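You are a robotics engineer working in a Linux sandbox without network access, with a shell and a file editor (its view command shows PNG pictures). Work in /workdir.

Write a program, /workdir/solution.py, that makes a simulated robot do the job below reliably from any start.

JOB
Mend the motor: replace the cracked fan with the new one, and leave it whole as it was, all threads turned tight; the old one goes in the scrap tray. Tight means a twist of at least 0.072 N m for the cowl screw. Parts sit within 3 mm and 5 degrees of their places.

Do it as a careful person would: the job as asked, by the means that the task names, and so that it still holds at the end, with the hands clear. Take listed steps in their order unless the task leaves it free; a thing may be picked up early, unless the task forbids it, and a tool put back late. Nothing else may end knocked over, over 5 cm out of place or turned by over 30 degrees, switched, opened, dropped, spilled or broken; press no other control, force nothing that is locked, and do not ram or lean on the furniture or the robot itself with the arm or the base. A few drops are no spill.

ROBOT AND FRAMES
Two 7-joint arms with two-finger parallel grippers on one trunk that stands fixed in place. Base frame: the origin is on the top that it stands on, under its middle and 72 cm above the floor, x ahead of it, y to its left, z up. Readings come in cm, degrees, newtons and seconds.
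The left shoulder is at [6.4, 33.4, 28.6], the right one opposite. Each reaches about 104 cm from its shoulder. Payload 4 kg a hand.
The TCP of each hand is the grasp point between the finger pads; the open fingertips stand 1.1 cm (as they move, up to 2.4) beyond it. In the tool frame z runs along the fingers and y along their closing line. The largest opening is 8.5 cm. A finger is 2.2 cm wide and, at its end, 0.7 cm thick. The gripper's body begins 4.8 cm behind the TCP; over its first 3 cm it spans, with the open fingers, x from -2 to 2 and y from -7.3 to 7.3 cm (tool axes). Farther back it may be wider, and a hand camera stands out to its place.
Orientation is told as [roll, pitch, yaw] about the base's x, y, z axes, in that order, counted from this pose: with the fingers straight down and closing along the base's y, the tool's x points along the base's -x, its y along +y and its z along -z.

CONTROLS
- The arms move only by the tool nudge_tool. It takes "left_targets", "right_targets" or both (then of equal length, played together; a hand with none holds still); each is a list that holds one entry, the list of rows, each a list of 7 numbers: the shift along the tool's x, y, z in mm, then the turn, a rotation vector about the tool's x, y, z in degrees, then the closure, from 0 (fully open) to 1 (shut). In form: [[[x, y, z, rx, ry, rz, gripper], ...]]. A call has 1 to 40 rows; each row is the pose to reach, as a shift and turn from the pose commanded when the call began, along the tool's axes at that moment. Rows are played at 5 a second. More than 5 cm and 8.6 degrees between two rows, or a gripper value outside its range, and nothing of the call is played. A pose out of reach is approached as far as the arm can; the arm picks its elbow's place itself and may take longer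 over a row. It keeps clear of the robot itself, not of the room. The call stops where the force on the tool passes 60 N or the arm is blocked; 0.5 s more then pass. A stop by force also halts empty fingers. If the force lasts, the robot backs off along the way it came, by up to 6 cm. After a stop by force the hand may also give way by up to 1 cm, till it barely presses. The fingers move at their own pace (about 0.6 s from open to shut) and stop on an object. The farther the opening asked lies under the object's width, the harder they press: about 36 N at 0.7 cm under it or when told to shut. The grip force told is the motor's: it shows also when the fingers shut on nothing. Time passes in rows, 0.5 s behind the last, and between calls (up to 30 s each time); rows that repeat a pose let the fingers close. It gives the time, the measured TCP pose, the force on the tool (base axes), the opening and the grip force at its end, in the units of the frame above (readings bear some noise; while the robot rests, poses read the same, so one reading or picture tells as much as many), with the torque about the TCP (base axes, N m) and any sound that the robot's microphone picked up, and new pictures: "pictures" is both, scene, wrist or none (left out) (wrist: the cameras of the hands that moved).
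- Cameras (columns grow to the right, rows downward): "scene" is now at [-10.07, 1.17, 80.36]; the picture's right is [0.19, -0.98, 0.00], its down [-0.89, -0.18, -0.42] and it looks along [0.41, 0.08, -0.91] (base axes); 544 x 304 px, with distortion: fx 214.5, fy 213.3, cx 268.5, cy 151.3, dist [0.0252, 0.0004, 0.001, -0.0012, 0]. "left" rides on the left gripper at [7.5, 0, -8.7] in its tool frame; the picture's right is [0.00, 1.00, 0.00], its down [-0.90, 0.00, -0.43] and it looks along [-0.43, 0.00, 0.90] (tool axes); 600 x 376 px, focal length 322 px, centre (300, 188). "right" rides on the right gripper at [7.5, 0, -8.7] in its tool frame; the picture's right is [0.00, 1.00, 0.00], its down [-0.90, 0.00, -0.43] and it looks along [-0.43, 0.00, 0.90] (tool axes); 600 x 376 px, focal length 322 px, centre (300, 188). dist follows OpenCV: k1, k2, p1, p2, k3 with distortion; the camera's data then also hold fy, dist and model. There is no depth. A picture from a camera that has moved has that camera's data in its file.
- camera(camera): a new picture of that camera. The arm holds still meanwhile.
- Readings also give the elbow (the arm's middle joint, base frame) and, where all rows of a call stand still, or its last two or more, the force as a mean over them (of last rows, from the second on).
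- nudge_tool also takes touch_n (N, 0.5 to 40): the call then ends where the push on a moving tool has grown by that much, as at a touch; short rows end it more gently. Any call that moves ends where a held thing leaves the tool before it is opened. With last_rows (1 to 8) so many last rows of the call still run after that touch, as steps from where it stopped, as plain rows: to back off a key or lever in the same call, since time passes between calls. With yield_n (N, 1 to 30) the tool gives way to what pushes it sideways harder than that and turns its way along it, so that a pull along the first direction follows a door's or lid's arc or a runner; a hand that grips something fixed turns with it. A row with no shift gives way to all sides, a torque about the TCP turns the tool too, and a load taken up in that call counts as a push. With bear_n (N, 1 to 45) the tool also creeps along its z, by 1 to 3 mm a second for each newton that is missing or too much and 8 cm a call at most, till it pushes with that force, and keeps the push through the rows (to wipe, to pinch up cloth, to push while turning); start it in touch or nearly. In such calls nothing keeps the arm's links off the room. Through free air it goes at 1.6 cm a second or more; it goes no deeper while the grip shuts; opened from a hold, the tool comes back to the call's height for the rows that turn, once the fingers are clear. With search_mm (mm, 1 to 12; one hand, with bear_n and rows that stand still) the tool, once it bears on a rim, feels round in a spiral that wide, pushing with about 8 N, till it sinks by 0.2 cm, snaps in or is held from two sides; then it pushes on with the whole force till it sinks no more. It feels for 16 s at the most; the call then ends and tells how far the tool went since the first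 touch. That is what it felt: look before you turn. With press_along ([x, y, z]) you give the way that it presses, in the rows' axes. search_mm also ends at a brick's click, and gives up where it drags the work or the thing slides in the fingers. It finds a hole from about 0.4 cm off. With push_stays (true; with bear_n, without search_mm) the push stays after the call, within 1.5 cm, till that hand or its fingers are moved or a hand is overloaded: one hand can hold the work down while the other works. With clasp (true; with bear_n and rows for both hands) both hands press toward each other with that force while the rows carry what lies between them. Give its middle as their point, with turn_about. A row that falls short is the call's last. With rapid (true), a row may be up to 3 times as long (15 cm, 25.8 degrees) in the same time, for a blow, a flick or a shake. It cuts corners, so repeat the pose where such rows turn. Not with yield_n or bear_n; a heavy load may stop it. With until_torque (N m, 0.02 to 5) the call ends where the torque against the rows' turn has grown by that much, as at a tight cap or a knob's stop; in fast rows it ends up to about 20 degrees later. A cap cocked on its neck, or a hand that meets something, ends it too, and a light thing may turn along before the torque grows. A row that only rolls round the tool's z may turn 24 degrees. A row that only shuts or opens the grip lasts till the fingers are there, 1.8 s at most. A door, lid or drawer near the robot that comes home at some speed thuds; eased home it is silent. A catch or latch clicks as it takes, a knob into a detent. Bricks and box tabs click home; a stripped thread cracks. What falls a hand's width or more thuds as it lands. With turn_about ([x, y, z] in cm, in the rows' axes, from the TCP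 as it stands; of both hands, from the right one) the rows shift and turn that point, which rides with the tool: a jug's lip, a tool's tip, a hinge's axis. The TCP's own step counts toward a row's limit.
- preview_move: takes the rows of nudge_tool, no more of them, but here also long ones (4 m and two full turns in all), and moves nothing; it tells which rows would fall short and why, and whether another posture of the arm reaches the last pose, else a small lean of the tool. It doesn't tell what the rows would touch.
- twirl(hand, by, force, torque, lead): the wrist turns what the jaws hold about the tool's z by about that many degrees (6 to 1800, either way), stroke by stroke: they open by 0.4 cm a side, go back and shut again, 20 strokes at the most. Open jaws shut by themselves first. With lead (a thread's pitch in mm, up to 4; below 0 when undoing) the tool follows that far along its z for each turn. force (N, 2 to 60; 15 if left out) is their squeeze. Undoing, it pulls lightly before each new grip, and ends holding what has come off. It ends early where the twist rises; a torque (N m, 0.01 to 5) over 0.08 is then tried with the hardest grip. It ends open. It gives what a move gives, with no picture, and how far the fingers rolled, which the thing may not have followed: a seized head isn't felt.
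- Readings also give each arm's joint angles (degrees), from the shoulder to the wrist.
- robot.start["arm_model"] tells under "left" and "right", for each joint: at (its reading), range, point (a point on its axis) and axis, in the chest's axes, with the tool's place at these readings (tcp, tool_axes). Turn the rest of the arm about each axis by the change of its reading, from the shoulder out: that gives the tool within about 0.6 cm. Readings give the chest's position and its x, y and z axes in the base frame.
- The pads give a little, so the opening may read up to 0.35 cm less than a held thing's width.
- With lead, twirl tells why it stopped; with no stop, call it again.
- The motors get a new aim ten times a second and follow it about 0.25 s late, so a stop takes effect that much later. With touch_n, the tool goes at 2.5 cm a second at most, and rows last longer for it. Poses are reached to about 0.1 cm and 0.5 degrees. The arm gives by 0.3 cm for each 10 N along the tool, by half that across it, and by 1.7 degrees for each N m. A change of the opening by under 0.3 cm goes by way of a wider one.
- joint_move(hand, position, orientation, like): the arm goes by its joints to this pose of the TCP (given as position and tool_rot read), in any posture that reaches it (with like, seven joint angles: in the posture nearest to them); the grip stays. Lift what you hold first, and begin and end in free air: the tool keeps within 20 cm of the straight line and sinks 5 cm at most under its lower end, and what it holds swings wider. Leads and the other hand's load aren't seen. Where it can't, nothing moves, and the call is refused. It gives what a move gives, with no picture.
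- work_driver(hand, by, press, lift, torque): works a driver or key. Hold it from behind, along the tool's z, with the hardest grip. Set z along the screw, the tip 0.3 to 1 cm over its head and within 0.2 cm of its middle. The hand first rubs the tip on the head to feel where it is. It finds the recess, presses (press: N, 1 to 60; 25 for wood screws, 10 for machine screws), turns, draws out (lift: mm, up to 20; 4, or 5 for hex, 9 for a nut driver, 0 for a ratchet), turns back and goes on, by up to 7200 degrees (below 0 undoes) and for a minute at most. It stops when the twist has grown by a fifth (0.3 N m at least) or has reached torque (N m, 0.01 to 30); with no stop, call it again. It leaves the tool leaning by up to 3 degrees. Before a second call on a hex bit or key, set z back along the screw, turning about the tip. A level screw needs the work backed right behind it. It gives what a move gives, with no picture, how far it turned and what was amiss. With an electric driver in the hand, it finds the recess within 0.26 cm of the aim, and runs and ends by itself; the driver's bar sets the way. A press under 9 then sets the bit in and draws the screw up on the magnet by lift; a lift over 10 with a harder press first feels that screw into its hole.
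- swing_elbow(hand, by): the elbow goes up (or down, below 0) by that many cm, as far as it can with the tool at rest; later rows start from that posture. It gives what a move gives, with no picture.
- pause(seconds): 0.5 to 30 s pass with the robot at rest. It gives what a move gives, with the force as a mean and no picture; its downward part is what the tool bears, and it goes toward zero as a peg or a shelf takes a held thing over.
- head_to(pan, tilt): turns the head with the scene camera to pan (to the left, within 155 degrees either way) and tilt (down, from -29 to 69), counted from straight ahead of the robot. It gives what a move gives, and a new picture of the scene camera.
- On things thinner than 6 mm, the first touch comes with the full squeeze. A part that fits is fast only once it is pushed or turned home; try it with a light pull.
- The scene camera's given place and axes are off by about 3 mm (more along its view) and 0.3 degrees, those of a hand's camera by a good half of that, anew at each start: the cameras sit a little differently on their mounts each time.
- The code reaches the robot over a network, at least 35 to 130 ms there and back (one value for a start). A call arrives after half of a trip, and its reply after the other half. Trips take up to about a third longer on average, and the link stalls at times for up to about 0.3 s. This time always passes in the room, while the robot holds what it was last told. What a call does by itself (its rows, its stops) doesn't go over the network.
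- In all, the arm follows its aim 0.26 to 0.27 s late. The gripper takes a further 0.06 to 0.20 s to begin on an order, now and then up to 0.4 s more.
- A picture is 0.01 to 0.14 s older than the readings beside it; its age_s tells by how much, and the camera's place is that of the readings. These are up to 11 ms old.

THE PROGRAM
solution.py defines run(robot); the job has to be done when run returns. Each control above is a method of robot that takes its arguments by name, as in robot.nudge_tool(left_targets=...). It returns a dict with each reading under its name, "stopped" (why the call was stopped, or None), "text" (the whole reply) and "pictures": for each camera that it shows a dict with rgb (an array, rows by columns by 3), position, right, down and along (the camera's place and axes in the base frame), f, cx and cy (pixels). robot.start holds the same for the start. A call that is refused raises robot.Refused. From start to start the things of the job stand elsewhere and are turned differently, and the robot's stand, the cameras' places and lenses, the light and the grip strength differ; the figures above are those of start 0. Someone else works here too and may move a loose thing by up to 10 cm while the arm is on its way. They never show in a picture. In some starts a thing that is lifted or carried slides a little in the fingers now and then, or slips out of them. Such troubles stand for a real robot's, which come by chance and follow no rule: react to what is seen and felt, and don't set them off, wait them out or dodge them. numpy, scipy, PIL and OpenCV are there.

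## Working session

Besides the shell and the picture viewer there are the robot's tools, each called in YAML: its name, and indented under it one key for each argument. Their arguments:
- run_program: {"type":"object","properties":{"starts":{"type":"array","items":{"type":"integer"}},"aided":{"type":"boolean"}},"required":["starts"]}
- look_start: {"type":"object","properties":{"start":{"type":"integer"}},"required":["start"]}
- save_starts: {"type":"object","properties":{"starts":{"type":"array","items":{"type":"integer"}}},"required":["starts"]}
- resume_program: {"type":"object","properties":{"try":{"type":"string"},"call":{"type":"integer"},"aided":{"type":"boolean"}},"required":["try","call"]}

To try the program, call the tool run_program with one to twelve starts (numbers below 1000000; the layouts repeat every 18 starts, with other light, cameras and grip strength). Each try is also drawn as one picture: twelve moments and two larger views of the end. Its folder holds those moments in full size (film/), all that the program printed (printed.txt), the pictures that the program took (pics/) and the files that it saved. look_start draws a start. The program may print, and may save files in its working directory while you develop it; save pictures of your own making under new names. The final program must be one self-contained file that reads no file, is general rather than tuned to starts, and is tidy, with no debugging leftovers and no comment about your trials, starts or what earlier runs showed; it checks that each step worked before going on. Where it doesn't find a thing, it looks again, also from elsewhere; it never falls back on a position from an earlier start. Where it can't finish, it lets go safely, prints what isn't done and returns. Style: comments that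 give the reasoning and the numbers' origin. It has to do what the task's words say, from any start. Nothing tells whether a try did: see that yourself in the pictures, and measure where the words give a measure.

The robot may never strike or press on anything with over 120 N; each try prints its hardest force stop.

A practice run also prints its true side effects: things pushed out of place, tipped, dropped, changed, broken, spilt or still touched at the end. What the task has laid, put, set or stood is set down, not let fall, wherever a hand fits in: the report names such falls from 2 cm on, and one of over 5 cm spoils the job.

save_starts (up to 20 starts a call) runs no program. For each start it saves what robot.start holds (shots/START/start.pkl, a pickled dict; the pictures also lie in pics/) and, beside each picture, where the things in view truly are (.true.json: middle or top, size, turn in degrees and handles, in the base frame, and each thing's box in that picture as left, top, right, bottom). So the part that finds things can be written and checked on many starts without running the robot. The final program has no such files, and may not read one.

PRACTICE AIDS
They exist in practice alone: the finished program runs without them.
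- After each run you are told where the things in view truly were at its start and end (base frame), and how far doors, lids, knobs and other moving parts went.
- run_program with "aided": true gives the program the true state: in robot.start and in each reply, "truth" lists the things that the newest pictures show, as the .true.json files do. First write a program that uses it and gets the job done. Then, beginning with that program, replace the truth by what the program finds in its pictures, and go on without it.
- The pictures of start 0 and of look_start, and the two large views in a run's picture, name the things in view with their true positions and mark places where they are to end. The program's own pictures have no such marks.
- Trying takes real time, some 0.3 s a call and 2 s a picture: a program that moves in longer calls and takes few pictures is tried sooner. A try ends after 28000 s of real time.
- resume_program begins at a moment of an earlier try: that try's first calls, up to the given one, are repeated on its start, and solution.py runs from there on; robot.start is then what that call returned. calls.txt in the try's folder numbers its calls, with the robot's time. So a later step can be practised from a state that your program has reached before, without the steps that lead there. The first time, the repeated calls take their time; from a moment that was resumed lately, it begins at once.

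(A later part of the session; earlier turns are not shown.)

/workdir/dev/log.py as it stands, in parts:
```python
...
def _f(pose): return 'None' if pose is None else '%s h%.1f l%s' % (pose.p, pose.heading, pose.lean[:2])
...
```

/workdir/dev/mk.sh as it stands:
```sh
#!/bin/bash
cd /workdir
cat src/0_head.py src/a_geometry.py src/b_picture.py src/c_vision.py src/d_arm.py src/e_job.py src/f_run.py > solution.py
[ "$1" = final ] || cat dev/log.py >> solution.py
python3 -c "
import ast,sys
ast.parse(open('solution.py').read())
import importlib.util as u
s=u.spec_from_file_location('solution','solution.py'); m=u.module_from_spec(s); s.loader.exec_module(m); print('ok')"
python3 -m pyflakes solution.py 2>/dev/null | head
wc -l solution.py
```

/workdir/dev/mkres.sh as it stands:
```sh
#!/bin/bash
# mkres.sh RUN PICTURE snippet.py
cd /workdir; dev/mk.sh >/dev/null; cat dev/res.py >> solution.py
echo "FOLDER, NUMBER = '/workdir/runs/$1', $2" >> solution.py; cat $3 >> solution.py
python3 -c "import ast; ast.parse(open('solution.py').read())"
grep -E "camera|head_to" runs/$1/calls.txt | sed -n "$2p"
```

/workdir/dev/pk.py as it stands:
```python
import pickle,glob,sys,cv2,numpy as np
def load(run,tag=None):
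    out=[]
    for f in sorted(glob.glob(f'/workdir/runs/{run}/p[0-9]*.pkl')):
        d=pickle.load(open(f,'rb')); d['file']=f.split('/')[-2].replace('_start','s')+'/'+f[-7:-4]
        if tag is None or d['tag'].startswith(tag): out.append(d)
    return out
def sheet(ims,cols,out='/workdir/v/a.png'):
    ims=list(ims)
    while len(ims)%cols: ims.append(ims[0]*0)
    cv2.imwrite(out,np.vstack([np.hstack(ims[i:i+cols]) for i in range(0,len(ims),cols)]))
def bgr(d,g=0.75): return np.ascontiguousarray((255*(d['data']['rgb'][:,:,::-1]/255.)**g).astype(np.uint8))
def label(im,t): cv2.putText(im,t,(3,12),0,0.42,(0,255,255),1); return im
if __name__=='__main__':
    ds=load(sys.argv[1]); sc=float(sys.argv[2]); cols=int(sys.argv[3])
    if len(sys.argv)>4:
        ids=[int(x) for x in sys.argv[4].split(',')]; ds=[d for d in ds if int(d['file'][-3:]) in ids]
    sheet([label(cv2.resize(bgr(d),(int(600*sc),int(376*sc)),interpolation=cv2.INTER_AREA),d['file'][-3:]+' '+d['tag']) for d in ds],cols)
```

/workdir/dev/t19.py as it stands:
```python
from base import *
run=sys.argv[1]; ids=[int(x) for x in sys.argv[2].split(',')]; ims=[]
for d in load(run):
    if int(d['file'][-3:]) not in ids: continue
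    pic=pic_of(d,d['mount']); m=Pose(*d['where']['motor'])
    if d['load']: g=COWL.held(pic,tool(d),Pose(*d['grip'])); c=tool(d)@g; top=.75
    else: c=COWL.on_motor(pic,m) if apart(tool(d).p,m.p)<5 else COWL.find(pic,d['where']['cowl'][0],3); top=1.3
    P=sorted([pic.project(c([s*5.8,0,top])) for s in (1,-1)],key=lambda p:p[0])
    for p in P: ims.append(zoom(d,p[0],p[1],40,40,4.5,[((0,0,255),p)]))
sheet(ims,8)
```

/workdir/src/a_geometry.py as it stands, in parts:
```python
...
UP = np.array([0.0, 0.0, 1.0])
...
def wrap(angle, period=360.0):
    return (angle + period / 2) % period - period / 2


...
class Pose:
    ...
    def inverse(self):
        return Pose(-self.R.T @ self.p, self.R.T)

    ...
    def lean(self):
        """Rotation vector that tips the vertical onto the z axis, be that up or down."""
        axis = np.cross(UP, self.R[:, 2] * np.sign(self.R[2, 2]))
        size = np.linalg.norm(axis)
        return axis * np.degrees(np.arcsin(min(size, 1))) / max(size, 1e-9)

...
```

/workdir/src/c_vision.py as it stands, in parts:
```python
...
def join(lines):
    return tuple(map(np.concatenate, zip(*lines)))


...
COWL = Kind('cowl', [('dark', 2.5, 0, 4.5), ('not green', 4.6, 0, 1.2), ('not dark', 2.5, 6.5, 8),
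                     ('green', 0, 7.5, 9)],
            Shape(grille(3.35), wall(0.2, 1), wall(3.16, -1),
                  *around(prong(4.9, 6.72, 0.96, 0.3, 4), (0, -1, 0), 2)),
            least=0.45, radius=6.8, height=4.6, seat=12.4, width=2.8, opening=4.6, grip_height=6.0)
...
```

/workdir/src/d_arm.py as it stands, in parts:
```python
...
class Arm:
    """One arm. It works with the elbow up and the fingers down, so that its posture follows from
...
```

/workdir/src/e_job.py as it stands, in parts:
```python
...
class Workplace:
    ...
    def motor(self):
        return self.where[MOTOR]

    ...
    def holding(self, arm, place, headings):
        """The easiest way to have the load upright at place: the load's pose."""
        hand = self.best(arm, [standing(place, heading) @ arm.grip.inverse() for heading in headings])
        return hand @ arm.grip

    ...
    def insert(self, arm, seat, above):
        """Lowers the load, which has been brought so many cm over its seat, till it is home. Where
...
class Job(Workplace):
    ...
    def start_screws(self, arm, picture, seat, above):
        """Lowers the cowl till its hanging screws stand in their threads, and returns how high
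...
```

run_program:
  starts: [200,201,202,203,204,205,206,207,208,209,210,211]
  aided: true

```text
start 200: the program ran to its end; ended at 476 s after 194 calls; force stops 0; side effects: ret fan old was dropped, not set down; picture: runs/044_start200/film.png
truly, at the start (base frame, cm): new fan middle [29.5, 10.0, 1.1], turned 110.0 degrees; fan cowl middle [44.5, 19.1, 14.7], turned 45.0 degrees; cowl screw middle [40.4, 15.0, 12.5], turned 45.0 degrees; cowl screw middle [48.6, 23.2, 12.5], turned 45.0 degrees; cracked fan middle [44.5, 19.1, 14.0], turned 45.0 degrees; scrap tray top [11.9, 12.6, 0.4], turned -40.0 degrees; electric cross screwdriver middle [58.6, 43.2, 15.9], turned 45.0 degrees; leaflet middle [30.4, 51.1, 13.3], turned 22.0 degrees; way bar (green end pushed in: it drives in; red: o middle [58.3, 43.5, 10.8], slid to -0.5 (shut -0.5, open 0.5); electric cross screwdriver shaft middle [58.7, 43.2, 5.5], turned to -0.0 degrees (shut 0.0, open 360.0)
truly, at the end (base frame, cm): new fan middle [29.5, 10.0, 1.1], turned 110.0 degrees; cracked fan middle [34.7, 27.7, 1.1], turned 169.0 degrees; scrap tray top [11.9, 12.6, 0.4], turned -40.0 degrees; leaflet middle [30.4, 51.1, 13.3], turned 22.0 degrees; scrap tray middle [11.9, 12.6, 2.0], turned 50.0 degrees
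truly, parts that move: way bar (green end pushed in: it drives in; red: o slides from -5 (shut) to 5 (open) mm: -5 at the start, -5 to -5 on the way, -5 at the end; electric cross screwdriver shaft turns from 0 (shut) to 360 (open) degrees: -0 at the start, -0 to 8628.8 on the way, 8628.8 at the end
DROP cracked fan from [37.1 17.5 19.6] rel motor [-6.3  4.2 19.6]
The cracked fan slipped out of the fingers; picking it up again.
  TRUE ([34.7, 27.7, 1.1], 180) | est [34.9 27.5  3. ] 10 []
Trying again, as the cracked fan can't be gripped.
Stopped: the cracked fan can't be gripped. Not done: put the cracked fan in the scrap tray; fit the new fan; put the cowl back; tighten the cowl screws and put the driver back
    !! nudge_tool ['right hand out of reach, approached as far as the arm can: row 3 (row 3: joint 4 at its end (1 is at the shoulder); short by 0.3 cm and 0.0 degrees)']

start 201: the program ran to its end; ended at 644 s after 307 calls; force stops 0; side effects: none; picture: runs/044_start201/film.png
truly, at the start (base frame, cm): new fan middle [41.8, 64.3, 1.1], turned -39.0 degrees; fan cowl middle [26.2, 44.5, 14.7], turned -135.0 degrees; cowl screw middle [30.3, 48.6, 12.5], turned -135.0 degrees; cracked fan middle [26.2, 44.5, 14.0], turned -135.0 degrees; scrap tray top [52.0, 39.0, 0.4], turned 99.0 degrees; leaflet middle [33.5, -0.5, 13.3], turned -132.0 degrees; electric cross screwdriver middle [12.1, 20.4, 15.9], turned -135.0 degrees; scrap tray middle [52.0, 39.0, 2.0], turned -171.0 degrees
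truly, at the end (base frame, cm): new fan middle [26.2, 44.5, 14.0], turned 45.0 degrees; fan cowl middle [26.2, 44.5, 14.7], turned -135.0 degrees; cowl screw middle [30.3, 48.6, 12.5], turned 128.0 degrees; cracked fan middle [51.7, 39.0, 1.5], turned 15.0 degrees; scrap tray top [52.0, 39.0, 0.4], turned 99.0 degrees; leaflet middle [33.5, -0.5, 13.3], turned -132.0 degrees; electric cross screwdriver middle [11.7, 20.5, 15.9], turned -135.0 degrees; scrap tray middle [52.0, 39.0, 2.0], turned -171.0 degrees
truly, parts that move: electric cross screwdriver shaft turns from 0 (shut) to 360 (open) degrees: -0 at the start, -0 to 9044.5 on the way, 4284.9 at the end; way bar (green end pushed in: it drives in; red: o slides from -5 (shut) to 5 (open) mm: -5 at the start, -5 to 5 on the way, -5 at the end
DROP cracked fan from [31.  43.3 19.5] rel motor [ 2.6 -4.3 19.5]
The cracked fan slipped out of the fingers; picking it up again.
  TRUE ([34.7, 45.5, 2.1], 0) | est [34.6 45.5  2.3] 1 []
DROP cracked fan from [46.2 41.   7. ] rel motor [ 11.7 -16.7   7. ]
The cracked fan slipped out of the fingers; picking it up again.
  TRUE ([44.5, 41.5, 5.1], 0) | est [44.4 41.5  4.9] 1 []
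DROP new fan from [28.7 47.9 19.6] rel motor [ 4.2  0.5 19.6]
The new fan slipped out of the fingers; picking it up again.
  TRUE ([29.9, 47.9, 13.9], 0) | est [29.9 47.9 14. ] 0 []
DROP new fan from [26.1 44.5 16.3] rel motor [-0.1 -0.  16.3]
The new fan slipped out of the fingers; picking it up again.
  TRUE ([33.0, 55.3, 1.1], 0) | est [33.  55.3  1.1] 0 []
The motor is mended, and the cracked fan is in the scrap tray.

start 202: the program ran to its end; ended at 477 s after 268 calls; force stops 0; side effects: none; picture: runs/044_start202/film.png
truly, at the start (base frame, cm): new fan middle [42.3, -13.2, 1.1], turned 28.0 degrees; fan cowl middle [23.3, 2.1, 14.7], turned 135.0 degrees; cowl screw middle [27.4, -2.0, 12.5], turned 135.0 degrees; cracked fan middle [23.3, 2.1, 14.0], turned 135.0 degrees; scrap tray top [16.4, -22.9, 0.4], turned 48.0 degrees; scrap tray middle [16.4, -22.9, 2.0], turned 138.0 degrees
truly, at the end (base frame, cm): new fan middle [23.3, 2.2, 14.0], turned -45.0 degrees; fan cowl middle [23.4, 2.1, 14.7], turned 135.0 degrees; cowl screw middle [27.4, -2.0, 12.5], turned 77.0 degrees; cracked fan middle [16.4, -22.7, 1.5], turned 136.0 degrees; scrap tray top [16.4, -22.9, 0.4], turned 48.0 degrees; electric cross screwdriver middle [-0.5, 16.1, 15.9], turned 135.0 degrees; scrap tray middle [16.4, -22.9, 2.0], turned 138.0 degrees
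truly, parts that move: way bar (green end pushed in: it drives in; red: o slides from -5 (shut) to 5 (open) mm: -5 at the start, -5 to 5 on the way, -5 at the end; electric cross screwdriver shaft turns from 0 (shut) to 360 (open) degrees: -0 at the start, -0 to 8751.3 on the way, 3991.5 at the end
DROP cracked fan from [ 16.6 -22.9   5.9] rel motor [-12.8  22.4   5.9]
The cracked fan slipped out of the fingers; picking it up again.
  TRUE ([16.5, -22.7, 1.5], 0) | est [ 16.5 -22.7   1. ] 3 []
The motor is mended, and the cracked fan is in the scrap tray.

start 203: the program ran to its end; ended at 1013 s after 337 calls; force stops 0; side effects: none; picture: runs/044_start203/film.png
truly, at the start (base frame, cm): new fan middle [41.9, 52.1, 1.1], turned -25.0 degrees; fan cowl middle [26.2, 44.5, 14.7], turned -135.0 degrees; cracked fan middle [26.2, 44.5, 14.0], turned -135.0 degrees; scrap tray top [56.0, 42.2, 0.4], turned 162.0 degrees; leaflet middle [42.0, 3.4, 13.3], turned -145.0 degrees; electric cross screwdriver middle [12.1, 20.4, 15.9], turned -135.0 degrees; scrap tray middle [56.0, 42.2, 2.0], turned -108.0 degrees
truly, at the end (base frame, cm): new fan middle [26.1, 44.5, 14.0], turned -135.0 degrees; fan cowl middle [26.1, 44.6, 14.7], turned -135.0 degrees; cowl screw middle [30.3, 48.6, 12.5], turned 130.0 degrees; cracked fan middle [55.8, 42.1, 1.5], turned -146.0 degrees; scrap tray top [56.0, 42.2, 0.4], turned 162.0 degrees; electric cross screwdriver middle [12.3, 20.6, 15.9], turned -135.0 degrees; way bar (green end pushed in: it drives in; red: o middle [12.5, 20.2, 10.8], slid to -0.5 (shut -0.5, open 0.5); scrap tray middle [56.0, 42.2, 2.0], turned -108.0 degrees; leaflet middle [42.0, 3.4, 13.3], turned -145.0 degrees
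truly, parts that move: electric cross screwdriver shaft turns from 0 (shut) to 360 (open) degrees: -0 at the start, -0 to 8745.7 on the way, 3837.8 at the end; way bar (green end pushed in: it drives in; red: o slides from -5 (shut) to 5 (open) mm: -5 at the start, -5 to 5 on the way, -5 at the end
DROP new fan from [26.1 44.4 15.4] rel motor [-0.1 -0.  15.4]
The new fan slipped out of the fingers; picking it up again.
  TRUE ([26.4, 43.6, 15.6], 41) | est [30.5 40.  11.3] 29 []
DROP new fan from [38.9 57.1  4.8] rel motor [17.9 -0.1  4.8]
The new fan slipped out of the fingers; picking it up again.
  TRUE ([39.5, 57.5, 1.1], 0) | est [39.5 57.5  1.3] 1 []
The motor is mended, and the cracked fan is in the scrap tray.

start 204: the program ran to its end; ended at 517 s after 269 calls; force stops 0; side effects: none; picture: runs/044_start204/film.png
truly, at the start (base frame, cm): new fan middle [38.8, 56.8, 1.1], turned -25.0 degrees; fan cowl middle [26.2, 44.5, 14.7], turned -135.0 degrees; cowl screw middle [30.3, 48.6, 12.5], turned -135.0 degrees; cracked fan middle [26.2, 44.5, 14.0], turned -135.0 degrees; scrap tray top [56.7, 45.2, 0.4], turned 148.0 degrees; leaflet middle [38.8, 14.1, 13.3], turned -128.0 degrees; electric cross screwdriver middle [12.1, 20.4, 15.9], turned -135.0 degrees; scrap tray middle [56.7, 45.2, 2.0], turned -122.0 degrees
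truly, at the end (base frame, cm): new fan middle [26.1, 44.5, 14.0], turned 45.0 degrees; fan cowl middle [26.1, 44.6, 14.7], turned -135.0 degrees; cowl screw middle [30.3, 48.6, 12.5], turned -154.0 degrees; cracked fan middle [56.0, 45.1, 1.5], turned -150.0 degrees; scrap tray top [56.7, 45.2, 0.4], turned 148.0 degrees; electric cross screwdriver middle [11.9, 20.7, 15.9], turned -135.0 degrees; leaflet middle [38.8, 14.1, 13.3], turned -128.0 degrees; scrap tray middle [56.7, 45.2, 2.0], turned -122.0 degrees
truly, parts that move: electric cross screwdriver shaft turns from 0 (shut) to 360 (open) degrees: -0 at the start, -0 to 8749.9 on the way, 3920.9 at the end; way bar (green end pushed in: it drives in; red: o slides from -5 (shut) to 5 (open) mm: -5 at the start, -5 to 5 on the way, -5 at the end
DROP cracked fan from [56.  45.3  4.3] rel motor [ 21.5 -20.6   4.3]
The cracked fan slipped out of the fingers; picking it up again.
  TRUE ([55.7, 45.3, 1.5], 0) | est [55.5 45.3  0.6] 3 []
DROP new fan from [37.  55.  17.7] rel motor [15.  -0.3 17.7]
The new fan slipped out of the fingers; picking it up again.
  TRUE ([36.9, 55.2, 1.1], 0) | est [36.9 55.2  1.2] 0 []
DROP new fan from [26.1 44.5 13.5] rel motor [-0.1 -0.  13.5]
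The motor is mended, and the cracked fan is in the scrap tray.

start 205: the program ran to its end; ended at 486 s after 266 calls; force stops 0; side effects: none; picture: runs/044_start205/film.png
truly, at the start (base frame, cm): new fan middle [25.0, -5.3, 1.1], turned 29.0 degrees; fan cowl middle [37.5, 12.0, 14.7], turned 45.0 degrees; cowl screw middle [33.4, 7.9, 12.5], turned 45.0 degrees; cowl screw middle [41.6, 16.1, 12.5], turned 45.0 degrees; cracked fan middle [37.5, 12.0, 14.0], turned 45.0 degrees; scrap tray top [17.9, 21.4, 0.4], turned -71.0 degrees; electric cross screwdriver middle [51.5, 36.2, 15.9], turned 45.0 degrees; way bar (green end pushed in: it drives in; red: o middle [51.2, 36.5, 10.8], slid to -0.5 (shut -0.5, open 0.5); leaflet middle [36.1, 53.7, 13.3], turned 49.0 degrees
truly, at the end (base frame, cm): new fan middle [37.5, 12.0, 14.0], turned 45.0 degrees; fan cowl middle [37.4, 12.0, 14.7], turned 45.0 degrees; cowl screw middle [33.4, 7.9, 12.5], turned -157.0 degrees; cowl screw middle [41.6, 16.1, 12.5], turned -52.0 degrees; cracked fan middle [18.6, 21.2, 1.5], turned 60.0 degrees; scrap tray top [17.9, 21.4, 0.4], turned -71.0 degrees; electric cross screwdriver middle [51.3, 35.9, 15.9], turned 45.0 degrees; scrap tray middle [17.9, 21.4, 2.0], turned 19.0 degrees; electric cross screwdriver shaft middle [51.6, 36.0, 5.5], turned to 3756.0 degrees (shut 0.0, open 360.0)
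truly, parts that move: way bar (green end pushed in: it drives in; red: o slides from -5 (shut) to 5 (open) mm: -5 at the start, -5 to 5 on the way, -5 at the end; electric cross screwdriver shaft turns from 0 (shut) to 360 (open) degrees: -0 at the start, -0 to 8614.2 on the way, 3756 at the end
DROP new fan from [28.3 -0.7 15.7] rel motor [-15.5  -2.5  15.7]
The new fan slipped out of the fingers; picking it up again.
  TRUE ([28.2, -0.7, 1.1], 0) | est [28.3 -0.7  1.3] 1 []
DROP new fan from [29.1  0.5 17.6] rel motor [-14.1  -2.3  17.6]
The new fan slipped out of the fingers; picking it up again.
  TRUE ([28.5, -0.5, 1.1], 0) | est [28.5 -0.5  1.4] 0 []
The motor is mended, and the cracked fan is in the scrap tray.

start 206: the program ran to its end; ended at 420 s after 176 calls; force stops 3, the hardest at 63 N; side effects: ret fan on the floor; picture: runs/044_start206/film.png
truly, at the start (base frame, cm): new fan middle [34.0, -2.7, 1.1], turned -106.0 degrees; fan cowl middle [44.5, 19.1, 14.7], turned 45.0 degrees; cowl screw middle [40.4, 15.0, 12.5], turned 45.0 degrees; cowl screw middle [48.6, 23.2, 12.5], turned 45.0 degrees; cracked fan middle [44.5, 19.1, 14.0], turned 45.0 degrees; scrap tray top [21.0, 23.5, 0.4], turned -60.0 degrees; electric cross screwdriver middle [58.6, 43.2, 15.9], turned 45.0 degrees; way bar (green end pushed in: it drives in; red: o middle [58.3, 43.5, 10.8], slid to -0.5 (shut -0.5, open 0.5); electric cross screwdriver shaft middle [58.7, 43.2, 5.5], turned to -0.0 degrees (shut 0.0, open 360.0); leaflet middle [22.0, 57.2, 13.3], turned 46.0 degrees; scrap tray middle [21.0, 23.5, 2.0], turned 30.0 degrees
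truly, at the end (base frame, cm): new fan middle [139.0, -57.0, -70.9], turned 158.0 degrees; fan cowl middle [58.5, 42.8, 21.9], turned 105.0 degrees; cracked fan middle [21.7, 23.8, 1.5], turned 75.0 degrees; scrap tray top [21.0, 23.5, 0.4], turned -60.0 degrees; scrap tray middle [21.0, 23.5, 2.0], turned 30.0 degrees; electric cross screwdriver middle [58.6, 42.9, 15.9], turned 46.0 degrees; leaflet middle [22.0, 57.2, 13.3], turned 46.0 degrees
truly, parts that move: way bar (green end pushed in: it drives in; red: o slides from -5 (shut) to 5 (open) mm: -5 at the start, -5 to -5 on the way, -5 at the end; electric cross screwdriver shaft turns from 0 (shut) to 360 (open) degrees: -0 at the start, -0 to 8763.3 on the way, 8763.3 at the end
The new fan slipped out of the fingers; picking it up again.
  TRUE ([34.7, -1.2, 1.1], 0) | est [34.7 -1.3  1.3] 0 []
DROP new fan from [43.4 16.8 19.7] rel motor [-2.3 -0.8 19.7]
The new fan slipped out of the fingers; picking it up again.
  TRUE ([139.0, -57.0, -70.9], 0) | est [48.  17.   4.1] 59 []
Trying again, as the left arm was stopped (stopped in row 17 (left hand): the force on the tool passed its limit at 60 N (the readings are from after the stop); the commanded pose is now the measured 
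Stopped: the left arm was stopped (stopped in row 9 (left hand): the force on the tool passed its limit at 60 N (the readings are from after the stop); the commanded pose is now the measured one). Not

start 207: the program ran to its end; ended at 487 s after 268 calls; force stops 0; side effects: none; picture: runs/044_start207/film.png
truly, at the start (base frame, cm): new fan middle [33.2, 59.3, 1.1], turned 84.0 degrees; fan cowl middle [26.2, 44.5, 14.7], turned -135.0 degrees; cracked fan middle [26.2, 44.5, 14.0], turned -135.0 degrees; scrap tray top [52.7, 35.4, 0.4], turned 134.0 degrees; leaflet middle [34.4, 3.1, 13.3], turned -149.0 degrees; electric cross screwdriver middle [12.1, 20.4, 15.9], turned -135.0 degrees; scrap tray middle [52.7, 35.4, 2.0], turned -136.0 degrees
truly, at the end (base frame, cm): new fan middle [26.2, 44.6, 14.0], turned 44.0 degrees; fan cowl middle [26.1, 44.6, 14.7], turned -135.0 degrees; cowl screw middle [30.3, 48.6, 12.5], turned 88.0 degrees; cracked fan middle [52.3, 35.4, 1.5], turned -165.0 degrees; scrap tray top [52.7, 35.4, 0.4], turned 134.0 degrees; leaflet middle [34.4, 3.1, 13.3], turned -149.0 degrees; electric cross screwdriver middle [12.1, 20.6, 15.9], turned -135.0 degrees; scrap tray middle [52.7, 35.4, 2.0], turned -136.0 degrees
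truly, parts that move: electric cross screwdriver shaft turns from 0 (shut) to 360 (open) degrees: -0 at the start, -0 to 8754.2 on the way, 4015.1 at the end; way bar (green end pushed in: it drives in; red: o slides from -5 (shut) to 5 (open) mm: -5 at the start, -5 to 5 on the way, -5 at the end
DROP cracked fan from [52.6 35.5  5.7] rel motor [ 12.3 -25.1   5.7]
The cracked fan slipped out of the fingers; picking it up again.
  TRUE ([53.0, 35.1, 1.5], 0) | est [52.9 35.1  1.1] 4 []
The motor is mended, and the cracked fan is in the scrap tray.

start 208: the program ran to its end; ended at 512 s after 266 calls; force stops 0; side effects: none; picture: runs/044_start208/film.png
truly, at the start (base frame, cm): new fan middle [35.7, -12.7, 1.1], turned 56.0 degrees; fan cowl middle [19.8, 5.7, 14.7], turned 135.0 degrees; cracked fan middle [19.8, 5.7, 14.0], turned 135.0 degrees; scrap tray top [28.6, -27.7, 0.4], turned 41.0 degrees; scrap tray middle [28.6, -27.7, 2.0], turned 131.0 degrees
truly, at the end (base frame, cm): new fan middle [19.9, 5.7, 14.0], turned 135.0 degrees; fan cowl middle [19.8, 5.7, 14.7], turned 135.0 degrees; cowl screw middle [23.9, 1.6, 12.5], turned 149.0 degrees; cracked fan middle [28.6, -27.7, 1.5], turned 150.0 degrees; scrap tray top [28.6, -27.7, 0.4], turned 41.0 degrees; electric cross screwdriver middle [-4.6, 19.8, 15.9], turned 135.0 degrees; way bar (green end pushed in: it drives in; red: o middle [-4.8, 19.5, 10.8], slid to -0.5 (shut -0.5, open 0.5); scrap tray middle [28.6, -27.7, 2.0], turned 131.0 degrees; yellow cowls bin middle [31.1, -70.7, 4.5], turned 137.0 degrees; leaflet middle [-18.1, -10.0, 13.3], turned 131.0 degrees
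truly, parts that move: electric cross screwdriver shaft turns from 0 (shut) to 360 (open) degrees: -0 at the start, -0 to 8593 on the way, 3765.6 at the end; way bar (green end pushed in: it drives in; red: o slides from -5 (shut) to 5 (open) mm: -5 at the start, -5 to 5 on the way, -5 at the end
DROP cracked fan from [ 24.2 -10.4  13. ] rel motor [-14.4   8.3  13. ]
The cracked fan slipped out of the fingers; picking it up again.
  TRUE ([23.7, -10.8, 1.1], 0) | est [ 23.7 -10.8   1.1] 0 []
DROP cracked fan from [ 25.8 -17.7   6.5] rel motor [-20.7  12.3   6.5]
The cracked fan slipped out of the fingers; picking it up again.
  TRUE ([24.4, -14.3, 1.1], 0) | est [ 24.5 -14.3   1.2] 1 []
The motor is mended, and the cracked fan is in the scrap tray.

start 209: the program ran to its end; ended at 429 s after 230 calls; force stops 0; side effects: none; picture: runs/044_start209/film.png
truly, at the start (base frame, cm): new fan middle [28.8, -1.8, 1.1], turned -170.0 degrees; fan cowl middle [16.3, 9.2, 14.7], turned 135.0 degrees; cracked fan middle [16.3, 9.2, 14.0], turned 135.0 degrees; scrap tray top [18.8, -20.3, 0.4], turned 65.0 degrees
truly, at the end (base frame, cm): new fan middle [16.3, 9.3, 14.0], turned 135.0 degrees; fan cowl middle [16.3, 9.1, 14.7], turned 135.0 degrees; cowl screw middle [20.4, 5.1, 12.5], turned 80.0 degrees; cowl screw middle [12.2, 13.3, 12.5], turned 34.0 degrees; cracked fan middle [18.4, -19.5, 1.5], turned 121.0 degrees; scrap tray top [18.8, -20.3, 0.4], turned 65.0 degrees; electric cross screwdriver middle [-7.9, 23.3, 15.9], turned 135.0 degrees; scrap tray middle [18.8, -20.3, 2.0], turned 155.0 degrees; leaflet middle [-17.0, -7.3, 13.3], turned 139.0 degrees; yellow cowls bin middle [27.6, -67.2, 4.5], turned 137.0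 degrees
truly, parts that move: electric cross screwdriver shaft turns from 0 (shut) to 360 (open) degrees: -0 at the start, -0 to 8719.9 on the way, 3858.5 at the end; way bar (green end pushed in: it drives in; red: o slides from -5 (shut) to 5 (open) mm: -5 at the start, -5 to 5 on the way, -5 at the end
The motor is mended, and the cracked fan is in the scrap tray.

start 210: the program ran to its end; ended at 512 s after 257 calls; force stops 0; side effects: none; picture: runs/044_start210/film.png
truly, at the start (base frame, cm): new fan middle [24.0, -4.7, 1.1], turned 85.0 degrees; fan cowl middle [16.3, 9.2, 14.7], turned 135.0 degrees; cracked fan middle [16.3, 9.2, 14.0], turned 135.0 degrees; scrap tray top [33.1, -20.5, 0.4], turned 22.0 degrees; scrap tray middle [33.1, -20.5, 2.0], turned 112.0 degrees
truly, at the end (base frame, cm): new fan middle [16.3, 9.1, 14.0], turned 135.0 degrees; fan cowl middle [16.3, 9.1, 14.7], turned 135.0 degrees; cowl screw middle [20.4, 5.1, 13.0], turned -168.0 degrees; cowl screw middle [12.2, 13.3, 13.0], turned -117.0 degrees; cracked fan middle [33.0, -20.6, 1.5], turned 150.0 degrees; scrap tray top [33.1, -20.5, 0.4], turned 22.0 degrees; electric cross screwdriver middle [-7.8, 23.7, 15.9], turned 135.0 degrees; electric cross screwdriver shaft middle [-7.8, 23.4, 5.5], turned to 8806.5 degrees (shut 0.0, open 360.0); yellow cowls bin middle [27.6, -67.2, 4.5], turned 137.0 degrees
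truly, parts that move: way bar (green end pushed in: it drives in; red: o slides from -5 (shut) to 5 (open) mm: -5 at the start, -5 to -5 on the way, -5 at the end; electric cross screwdriver shaft turns from 0 (shut) to 360 (open) degrees: -0 at the start, -0 to 8806.5 on the way, 8806.5 at the end
DROP cracked fan from [18.7  5.  19.5] rel motor [-4.7  1.2 19.5]
The cracked fan slipped out of the fingers; picking it up again.
  TRUE ([26.7, 5.4, 1.8], 12) | est [26.7  5.4  2. ] 12 []
DROP cracked fan from [28.3 -0.5 11.1] rel motor [-15.4  -1.7  11.1]
The cracked fan slipped out of the fingers; picking it up again.
  TRUE ([28.1, -2.0, 1.8], 12) | est [28.1 -2.   2. ] 13 []
DROP new fan from [19.3  3.8 19.6] rel motor [-6.   1.7 19.6]
The new fan slipped out of the fingers; picking it up again.
  TRUE ([23.4, -6.0, 1.1], 0) | est [23.4 -5.9  1.3] 0 []
DROP new fan from [16.3  9.1 14.3] rel motor [-0.1  0.1 14.3]
The new fan slipped out of the fingers; picking it up again.
  TRUE ([16.2, 9.2, 14.0], 0) | est [16.3  9.2 14. ] 0 []
Trying again, as the cowl doesn't come off.
Stopped: the cowl doesn't come off. Not done: put the cowl back; tighten the cowl screws and put the driver back

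start 211: the program ran to its end; ended at 470 s after 247 calls; force stops 0; side effects: none; picture: runs/044_start211/film.png
truly, at the start (base frame, cm): new fan middle [40.3, -8.1, 1.1], turned -81.0 degrees; fan cowl middle [23.3, 2.1, 14.7], turned 135.0 degrees; cowl screw middle [27.4, -2.0, 12.5], turned 135.0 degrees; cracked fan middle [23.3, 2.1, 14.0], turned 135.0 degrees; scrap tray top [21.3, -21.1, 0.4], turned 79.0 degrees; scrap tray middle [21.3, -21.1, 2.0], turned 169.0 degrees; electric cross screwdriver middle [-0.8, 16.2, 15.9], turned 135.0 degrees; way bar (green end pushed in: it drives in; red: o middle [-1.1, 15.9, 10.8], slid to -0.5 (shut -0.5, open 0.5)
truly, at the end (base frame, cm): new fan middle [23.3, 2.1, 14.0], turned -45.0 degrees; fan cowl middle [23.3, 2.2, 14.7], turned 135.0 degrees; cowl screw middle [27.4, -2.0, 12.5], turned 176.0 degrees; cracked fan middle [21.2, -20.9, 1.5], turned 121.0 degrees; scrap tray top [21.3, -21.1, 0.4], turned 79.0 degrees; electric cross screwdriver middle [-1.0, 16.4, 15.9], turned 135.0 degrees; scrap tray middle [21.3, -21.1, 2.0], turned 169.0 degrees
truly, parts that move: way bar (green end pushed in: it drives in; red: o slides from -5 (shut) to 5 (open) mm: -5 at the start, -5 to 5 on the way, -5 at the end; electric cross screwdriver shaft turns from 0 (shut) to 360 (open) degrees: -0 at the start, -0 to 8250.8 on the way, 3390.7 at the end
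DROP cracked fan from [23.3  2.1 14.8] rel motor [-0.   0.1 14.8]
The cracked fan slipped out of the fingers; picking it up again.
  TRUE ([23.3, 2.1, 14.0], 0) | est [23.3  2.1 14. ] 0 []
DROP cracked fan from [ 21.3 -21.    5.9] rel motor [-14.9  17.7   5.9]
The cracked fan slipped out of the fingers; picking it up again.
  TRUE ([21.4, -19.9, 1.5], 0) | est [ 21.4 -19.9   1.3] 1 []
The motor is mended, and the cracked fan is in the scrap tray.
```

```bash
cd /workdir; grep -A40 "== refit" runs/044_start210/log.txt | cut -c1-175 | sed 's/the force on the tool changed by as much as was asked//' | grep -v "^  File\|^    [~^a-z_.]*(\|~~~" | head -40
```

```text
== refit_cowl
 43 434s l approach<grip<take<mount<refit_cowl [-7.8 23.5 30.5] q [131 -19  -8 121  -3  78  11]
    peg [-7.83 23.73 19.64] h120.2 l[-1.12 -1.26] #0.62
    shut 2.82
 44 444s l check_grip<take<mount<refit_cowl [-8.  23.8 30.7] q [133 -19 -10 121  -2  78   7]
    held cowl: [-0.   -0.01 -0.06] h-0.0 l[-0.09 -0.32] #0.72
    screws stand True
 45 453s l check_grip<bring<mount<refit_cowl [16.4  9.  22.3] q [  71    0    4  124    0   57 -112]
    held cowl: [-0.03  0.05 -0.03] h0.4 l[1.15 0.06] #0.69
    screws offset [-0.04 -0.05 -0.  ]
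    stop: stopped in row 5 (left hand): ; the c [16.42  9.29 18.68] [ 0.5  0.2 -0.2]
 46 477s l mount<refit_cowl [16.5  9.3 24.6] q [  69   -3    4  121   -1   61 -110]
    on_motor cowl: [-0.04  0.07 12.4 ] h0.5 l[ 1.21 -0.12] #0.60
    screws stand None
 47 479s l approach<grip<take<mount<refit_cowl [16.2  9.2 23.4] q [  69   -1    3  122    0   59 -112]
    on_motor cowl: [-0.06  0.03 12.39] h0.4 l[ 0.66 -0.13] #0.64
    shut 2.82
    stop: stopped in row 5 (left hand): ; the c [16.25  9.25 18.9 ] [ 0.1  0.3 -1.1]
Trying again, as the cowl doesn't come off.
 48 498s l approach<grip<take<mount<refit_cowl [16.4  9.1 23.4] q [  65   -1   -1  122    0   59 -111]
    on_motor cowl: [ 0.04  0.09 12.38] h0.1 l[ 1.06 -0.07] #0.62
    shut 2.81
    stop: stopped in row 5 (left hand): ; the c [16.29  9.28 19.  ] [ 0.1  0.1 -0.2]
Traceback (most recent call last):
<run_path>.Stuck: the cowl doesn't come off

4, -0.1, -134.3]
left_contact_force: [0.0, 0.2, -0.2]
left_moment: [0.03, -0.01, 0.03]
```

```bash
cd /workdir/dev; python3 - <<'EOF'
from base import *
for d in load('044_start210'):
    if int(d['file'][-3:]) in (45,46,47,48): print([(t['centre'],t.get('tilt')) for t in d['truth'] if t['name']=='cowl screw'])
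EOF
python3 t19.py 044_start210 45,46,47,48
```

```text
[([20.4, 5.0, 16.3], 1), ([12.2, 13.2, 16.4], 1)]
[([20.4, 4.8, 12.9], 45), ([12.2, 13.3, 13.0], 0)]
[([20.4, 4.8, 12.9], 45), ([12.2, 13.3, 13.0], 0)]
[([20.4, 5.1, 13.0], 0), ([12.2, 13.3, 13.0], 0)]
```

View /workdir/v/a.png

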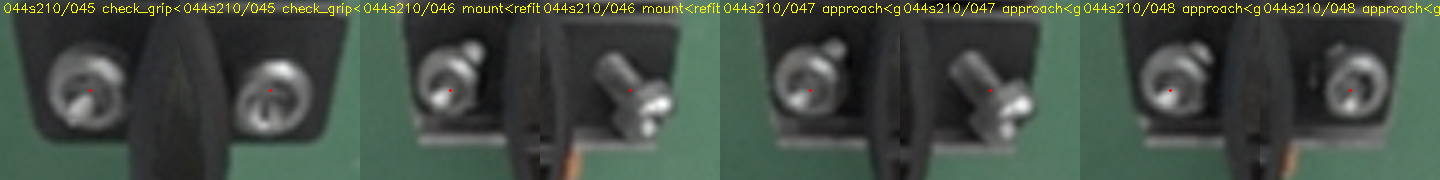

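```bash
cd /workdir; cat > dev/s10.py <<'EOF'
def sc(job):
    out = []
    for t in job.readings.get('truth', []):
        if t['name'] == 'cowl screw':
            p = job.motor.inverse()(t['centre']); out.append((np.sign(p[0]), '%+.2f %+.2f %.1f t%d' % (p[0] - 5.8 * np.sign(p[0]), p[1], p[2], t['tilt'])))
    return ' ; '.join(s for _, s in sorted(out))
def snippet(job, arm):
    seat = job.holding(arm, job.motor.p + UP * COWL.seat, job.motor.heading + np.array([0, 180]))
    inner = Arm.nudge
    def nudge(self, rows, **o):
        r = inner(self, rows, **o)
        if self.load:
            at = job.motor.inverse() @ self.pose @ self.grip
            print('N', len(rows), at.p, 'h%.2f' % wrap(at.heading, 180), at.lean[:2], sc(job))
        return r
    Arm.nudge = nudge
    print('motor', _f(job.motor))
    picture = job.pictures[-1]
    job.insert(arm, seat, job.start_screws(arm, picture, seat, 3.8))
EOF
dev/mkres.sh 044_start210 45 dev/s10.py; awk 'NR>=205 && NR<=245' runs/044_start210/calls.txt | tr '\n' ';' | cut -c1-1200
```

```text
208 453.4 s camera
205 444.5 s camera;206 449.1 s nudge_tool;207 453.2 s nudge_tool;208 453.4 s camera;209 454.6 s nudge_tool;210 455.5 s nudge_tool;211 456.4 s nudge_tool;212 457.3 s nudge_tool;213 458.2 s nudge_tool;214 461.1 s nudge_tool;215 461.9 s nudge_tool;216 462.8 s nudge_tool;217 463.7 s nudge_tool;218 464.6 s nudge_tool;219 465.4 s nudge_tool;220 466.3 s nudge_tool;221 467.2 s nudge_tool;222 468.1 s nudge_tool;223 469.0 s nudge_tool;224 469.9 s nudge_tool;225 470.8 s nudge_tool;226 471.7 s nudge_tool;227 472.5 s nudge_tool;228 474.2 s nudge_tool;229 475.5 s nudge_tool;230 476.6 s nudge_tool;231 476.8 s camera;232 478.9 s nudge_tool;233 479.1 s camera;234 482.8 s nudge_tool;235 483.7 s nudge_tool;236 484.5 s nudge_tool;237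 485.4 s nudge_tool;238 486.9 s nudge_tool;239 488.5 s nudge_tool;240 489.6 s nudge_tool;241 491.0 s nudge_tool;242 492.1 s nudge_tool;243 494.4 s nudge_tool;244 495.3 s nudge_tool;245 497.6 s nudge_tool;
```

resume_program:
  try: "044_start210"
  call: 208
  aided: true

```text
start 210: the program ran to its end; ended at 457 s after 2 calls; force stops 0; side effects: none; picture: runs/045_start210/film.png
truly, at the start (base frame, cm): new fan middle [24.0, -4.7, 1.1], turned 85.0 degrees; fan cowl middle [16.3, 9.2, 14.7], turned 135.0 degrees; cracked fan middle [16.3, 9.2, 14.0], turned 135.0 degrees; scrap tray top [33.1, -20.5, 0.4], turned 22.0 degrees; scrap tray middle [33.1, -20.5, 2.0], turned 112.0 degrees
truly, at the end (base frame, cm): new fan middle [35.5, 7.2, 1.1], turned -44.0 degrees; fan cowl middle [16.3, 9.2, 14.7], turned 135.0 degrees; cowl screw middle [20.4, 5.1, 13.0], turned -72.0 degrees; cowl screw middle [12.2, 13.3, 12.5], turned 139.0 degrees; cracked fan middle [16.3, 9.2, 14.0], turned 135.0 degrees; scrap tray top [33.1, -20.5, 0.4], turned 22.0 degrees; electric cross screwdriver middle [-7.5, 23.5, 15.9], turned 61.0 degrees; electric cross screwdriver shaft middle [-7.7, 23.3, 5.5], turned to 8380.0 degrees (shut 0.0, open 360.0); scrap tray middle [33.1, -20.5, 2.0], turned 112.0 degrees; yellow cowls bin middle [27.6, -67.2, 4.5], turned 137.0 degrees
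truly, parts that move: electric cross screwdriver shaft turns from 0 (shut) to 360 (open) degrees: 8380 at the start, 8380 to 8380 on the way, 8380 at the end
<run_path>.Slipped: the cowl slipped out of the fingers
```

```bash
cd /workdir; cut -c1-150 runs/045_start210/log.txt
```

```text
101 452s l check_grip<restore [16.1  9.2 25. ] q [  54   -3  -13  120    0   62 -111]
    held cowl: None #0.15,0.24 (2.4s)
motor [16.27  9.21  0.  ] h135.1 l[0. 0.]
    screws offset [0. 0. 0.]
Traceback (most recent call last):
  File "solution.py", line 1604, in run
    try: _run(robot)
         ~~~~^^^^^^^
  File "solution.py", line 1642, in _run
    snippet(job, arm)
    ~~~~~~~^^^^^^^^^^
  File "solution.py", line 1662, in snippet
    job.insert(arm, seat, job.start_screws(arm, picture, seat, 3.8))
                          ~~~~~~~~~~~~~~~~^^^^^^^^^^^^^^^^^^^^^^^^^
  File "solution.py", line 1430, in start_screws
    self.aim(arm, goal, above)
    ~~~~~~~~^^^^^^^^^^^^^^^^^^
  File "solution.py", line 1146, in aim
    arm.settle(pose.shifted(UP * above) @ arm.grip.inverse(), arm.grip.p, within)
    ~~~~~~~~~~^^^^^^^^^^^^^^^^^^^^^^^^^^^^^^^^^^^^^^^^^^^^^^^^^^^^^^^^^^^^^^^^^^^
  File "solution.py", line 718, in settle
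    self.follow([goal])
    ~~~~~~~~~~~^^^^^^^^
  File "solution.py", line 687, in follow
    stopped = self.nudge(self.rows_to([poses[i] for i in part]), **options)['stopped']
              ~~~~~~~~~~^^^^^^^^^^^^^^^^^^^^^^^^^^^^^^^^^^^^^^^^^^^^^^^^^^^
  File "solution.py", line 1654, in nudge
    r = inner(self, rows, **o)
  File "solution.py", line 662, in nudge
    raise Slipped(self)
<run_path>.Slipped: the cowl slipped out of the fingers
```

```bash
cd /workdir; f() { cut -c1-165 | sed 's/the force on the tool changed by as much as was asked//' | grep -v "^  File\|^    [~^a-z_.]*(\|~~~"; }; grep -A50 "== fit_new" runs/044_start206/log.txt | f | head -42; echo; grep -A32 "== fit_new" runs/044_start203/log.txt | f | tail -26
```

```text
== fit_new_fan
 25 232s l approach<grip<take<mount<fit_new_fan [34.  -3.   8.8] q [ 33  39 -29 101  25  46 -22]
    find new fan near [33.9 -2.9]: [33.92 -2.73  0.  ] h74.0 l[0. 0.] #0.96
    shut 2.34
 26 244s l check_grip<take<mount<fit_new_fan [34.  -2.7  8.6] q [ 33  39 -28 102  25  45 -22]
    held new fan: [-0.09  0.02  0.09] h-0.1 l[0.15 0.14] #0.86
    stop: stopped in row 8 (left hand): the held thing left the tool; the commanded pose is now the  [37.39  4.24 16.68] [0.2 1.3 0.3]
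The new fan slipped out of the fingers; picking it up again.
 27 251s l look_down<locate<after_slip<after_slip [37.4  4.  28. ] q [ 18  22 -36  89  13  74 -12]
    fallen new fan near [37.4  4.1]: [34.7  -1.25  0.18] h72.2 l[ 0.24 -0.08] #0.96 (6.5s)
  TRUE ([34.7, -1.2, 1.1], 0) | est [34.7 -1.3  1.3] 0 []
 28 260s l approach<grip<take<mount<fit_new_fan [34.7 -1.1  8.7] q [ 30  39 -31 103  27  46 -21]
    shut 2.38
 29 270s l check_grip<take<mount<fit_new_fan [34.7 -1.3  8.7] q [ 30  39 -30 103  27  45 -21]
    held new fan: [-0.07  0.1   0.07] h-0.2 l[0.09 0.48] #0.97,0.89
    !! nudge_tool ['heard: thud, thud, thud']
DROP new fan from [43.4 16.8 19.7] rel motor [-2.3 -0.8 19.7]
The new fan slipped out of the fingers; picking it up again.
 30 281s l look_down<locate<after_slip<after_slip [43.4 16.7 27.8] q [ -2  19 -35  93  12  72 -11]
    on_motor new fan: None #0.50,0.37 (3.2s)
    fallen new fan near [43.4 16.8]: None #0.36 (11.6s)
 31 300s l look_down<locate<after_slip<after_slip [43.4 16.8 28. ] q [ 10  16 -18  93   5  71 -85]
    on_motor new fan: None #0.57,0.45 (3.5s)
    fallen new fan near [43.4 16.8]: [47.1  17.02  3.52] h130.1 l[ 3.49 58.93] #0.48 (15.0s)
  TRUE ([139.0, -57.0, -70.9], 0) | est [48.  17.   4.1] 59 []
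 32 322s l approach<grip<take<mount<fit_new_fan [49.6 17.1 12. ] q [  3  36 -27  98  21  51 -36]
    stop: stopped in row 3 (left hand): the force on the tool passed its limit at 63 N (the readings [49.69 16.87 11.89] [0.2 2.3 4. ]
 33 336s l look_down<locate<grip<take<mount<fit_new_fan [47.1 16.9 28. ] q [ -3  23 -36  87  14  74 -13]
    on_motor new fan: None #0.15,0.49,0.40 (2.9s)
    fallen new fan near [47.1 17. ]: None #0.37 (12.0s)
 34 354s l look_down<locate<grip<take<mount<fit_new_fan [47. 17. 28.] q [  9  21 -17  87   6  73 -85]
    on_motor new fan: None #0.50,0.38 (3.4s)
    fallen new fan near [47.1 17. ]: [46.38 16.85  3.13] h42.0 l[27.08 59.67] #0.45 (14.3s)
    stop: stopped in row 17 (left hand): the force on the tool passed its limit at 60 N (the reading [48.48 15.89 14.99] [-1.8 -0.3  2.4]
Trying again, as the left arm was stopped (stopped in row 17 (left hand): the force on the tool passed its limit at 60 N (the readings are from after the stop); the 
 35 382s l approach<grip<take<mount<fit_new_fan [48.9 15.8 11.4] q [  2  37 -31  99  24  50 -18]
    stop: stopped in row 5 (left hand): ; the c [48.87 15.62 10.39] [0.2 1.8 3.9]
 36 399s l look_down<locate<grip<take<mount<fit_new_fan [46.4 16.9 28. ] q [ -2  22 -35  88  13  74 -12]
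    on_motor new fan: None #0.11,0.47,0.41 (3.0s)
    fallen new fan near [46.4 16.9]: [35.23 18.12 -0.65] h90.7 l[ -6.28 -26.86] #0.41 (11.2s)
    stop: stopped in row 9 (left hand): the force on the tool passed its limit at 60 N (the readings [33.38 18.31  9.07] [0.1 0.3 0.7]
 cm over the shaft's end

The new fan slipped out of the fingers; picking it up again.
 27 231s l look_down<locate<after_slip<after_slip [26.2 44.4 28. ] q [  8 -11  31 120   6  70  -9]
    on_motor new fan: None #0.40,0.29 (3.3s)
    fallen new fan near [26.3 44.4]: None #0.31 (14.2s)
 28 253s l look_down<locate<after_slip<after_slip [26.3 44.4 28. ] q [ -6 -10  20 120   4  69 -85]
    on_motor new fan: None #0.32,0.31 (3.3s)
    fallen new fan near [26.3 44.4]: None #0.36 (13.6s)
 29 276s l look_down<locate<after_slip<after_slip [26.2 44.4 28. ] q [ 26 -14  44 120  10  70  65]
    on_motor new fan: None #0.37,0.31 (3.6s)
    fallen new fan near [26.3 44.4]: None #0.37 (14.8s)
 30 298s l look_down<locate<after_slip<after_slip [29.9 36.4 28. ] q [ 19  -8  23 119   4  69  -6]
    fallen new fan near [29.8 36.4]: None #0.33 (13.5s)
 31 315s l look_down<locate<after_slip<after_slip [29.8 36.4 28. ] q [  8  -8  14 119   2  69 -83]
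    fallen new fan near [29.8 36.4]: None #0.40 (15.6s)
 32 337s l look_down<locate<after_slip<after_slip [29.7 36.5 28.1] q [ 32 -10  34 119   6  69  72]
    fallen new fan near [29.8 36.4]: None #0.28 (9.0s)
 33 351s l look_down<from_above<outlooks<guesses<locate<after_slip<afte [26.3 44.4 40. ] q [  6 -14  26 100   6  93 -10]
 34 355s l look_down<from_above<outlooks<guesses<locate<after_slip<afte [26.5 44.4 39.9] q [ -8 -12  16 100   4  92 -86]
 35 366s l look_down<locate<after_slip<after_slip [40.4 12.4 31.7] q [ 23  13 -10  90   2  77  -2]
    fallen new fan near [40.3 12.4]: None #0.28 (13.3s)
 36 383s l look_down<locate<after_slip<after_slip [40.3 12.4 31.3] q [ 32  13   2  91   0  76 -79]
    fallen new fan near [40.3 12.4]: None #0.33 (6.8s)
 37 396s l look_down<locate<after_slip<after_slip [40.4 12.4 31.4] q [ 16  14 -20  90   5  77  75]
    fallen new fan near [40.3 12.4]: None #0.30 (10.3s)
 38 410s l look_down<from_above<outlooks<guesses<locate<after_slip<afte [26.  44.4 39.9] q [-16 -12  10 100   2  92  76]
 39 414s l look_down<locate<after_slip<after_slip [29.5 50.4 28. ] q [-26   0  10 112   0  69   0]
```

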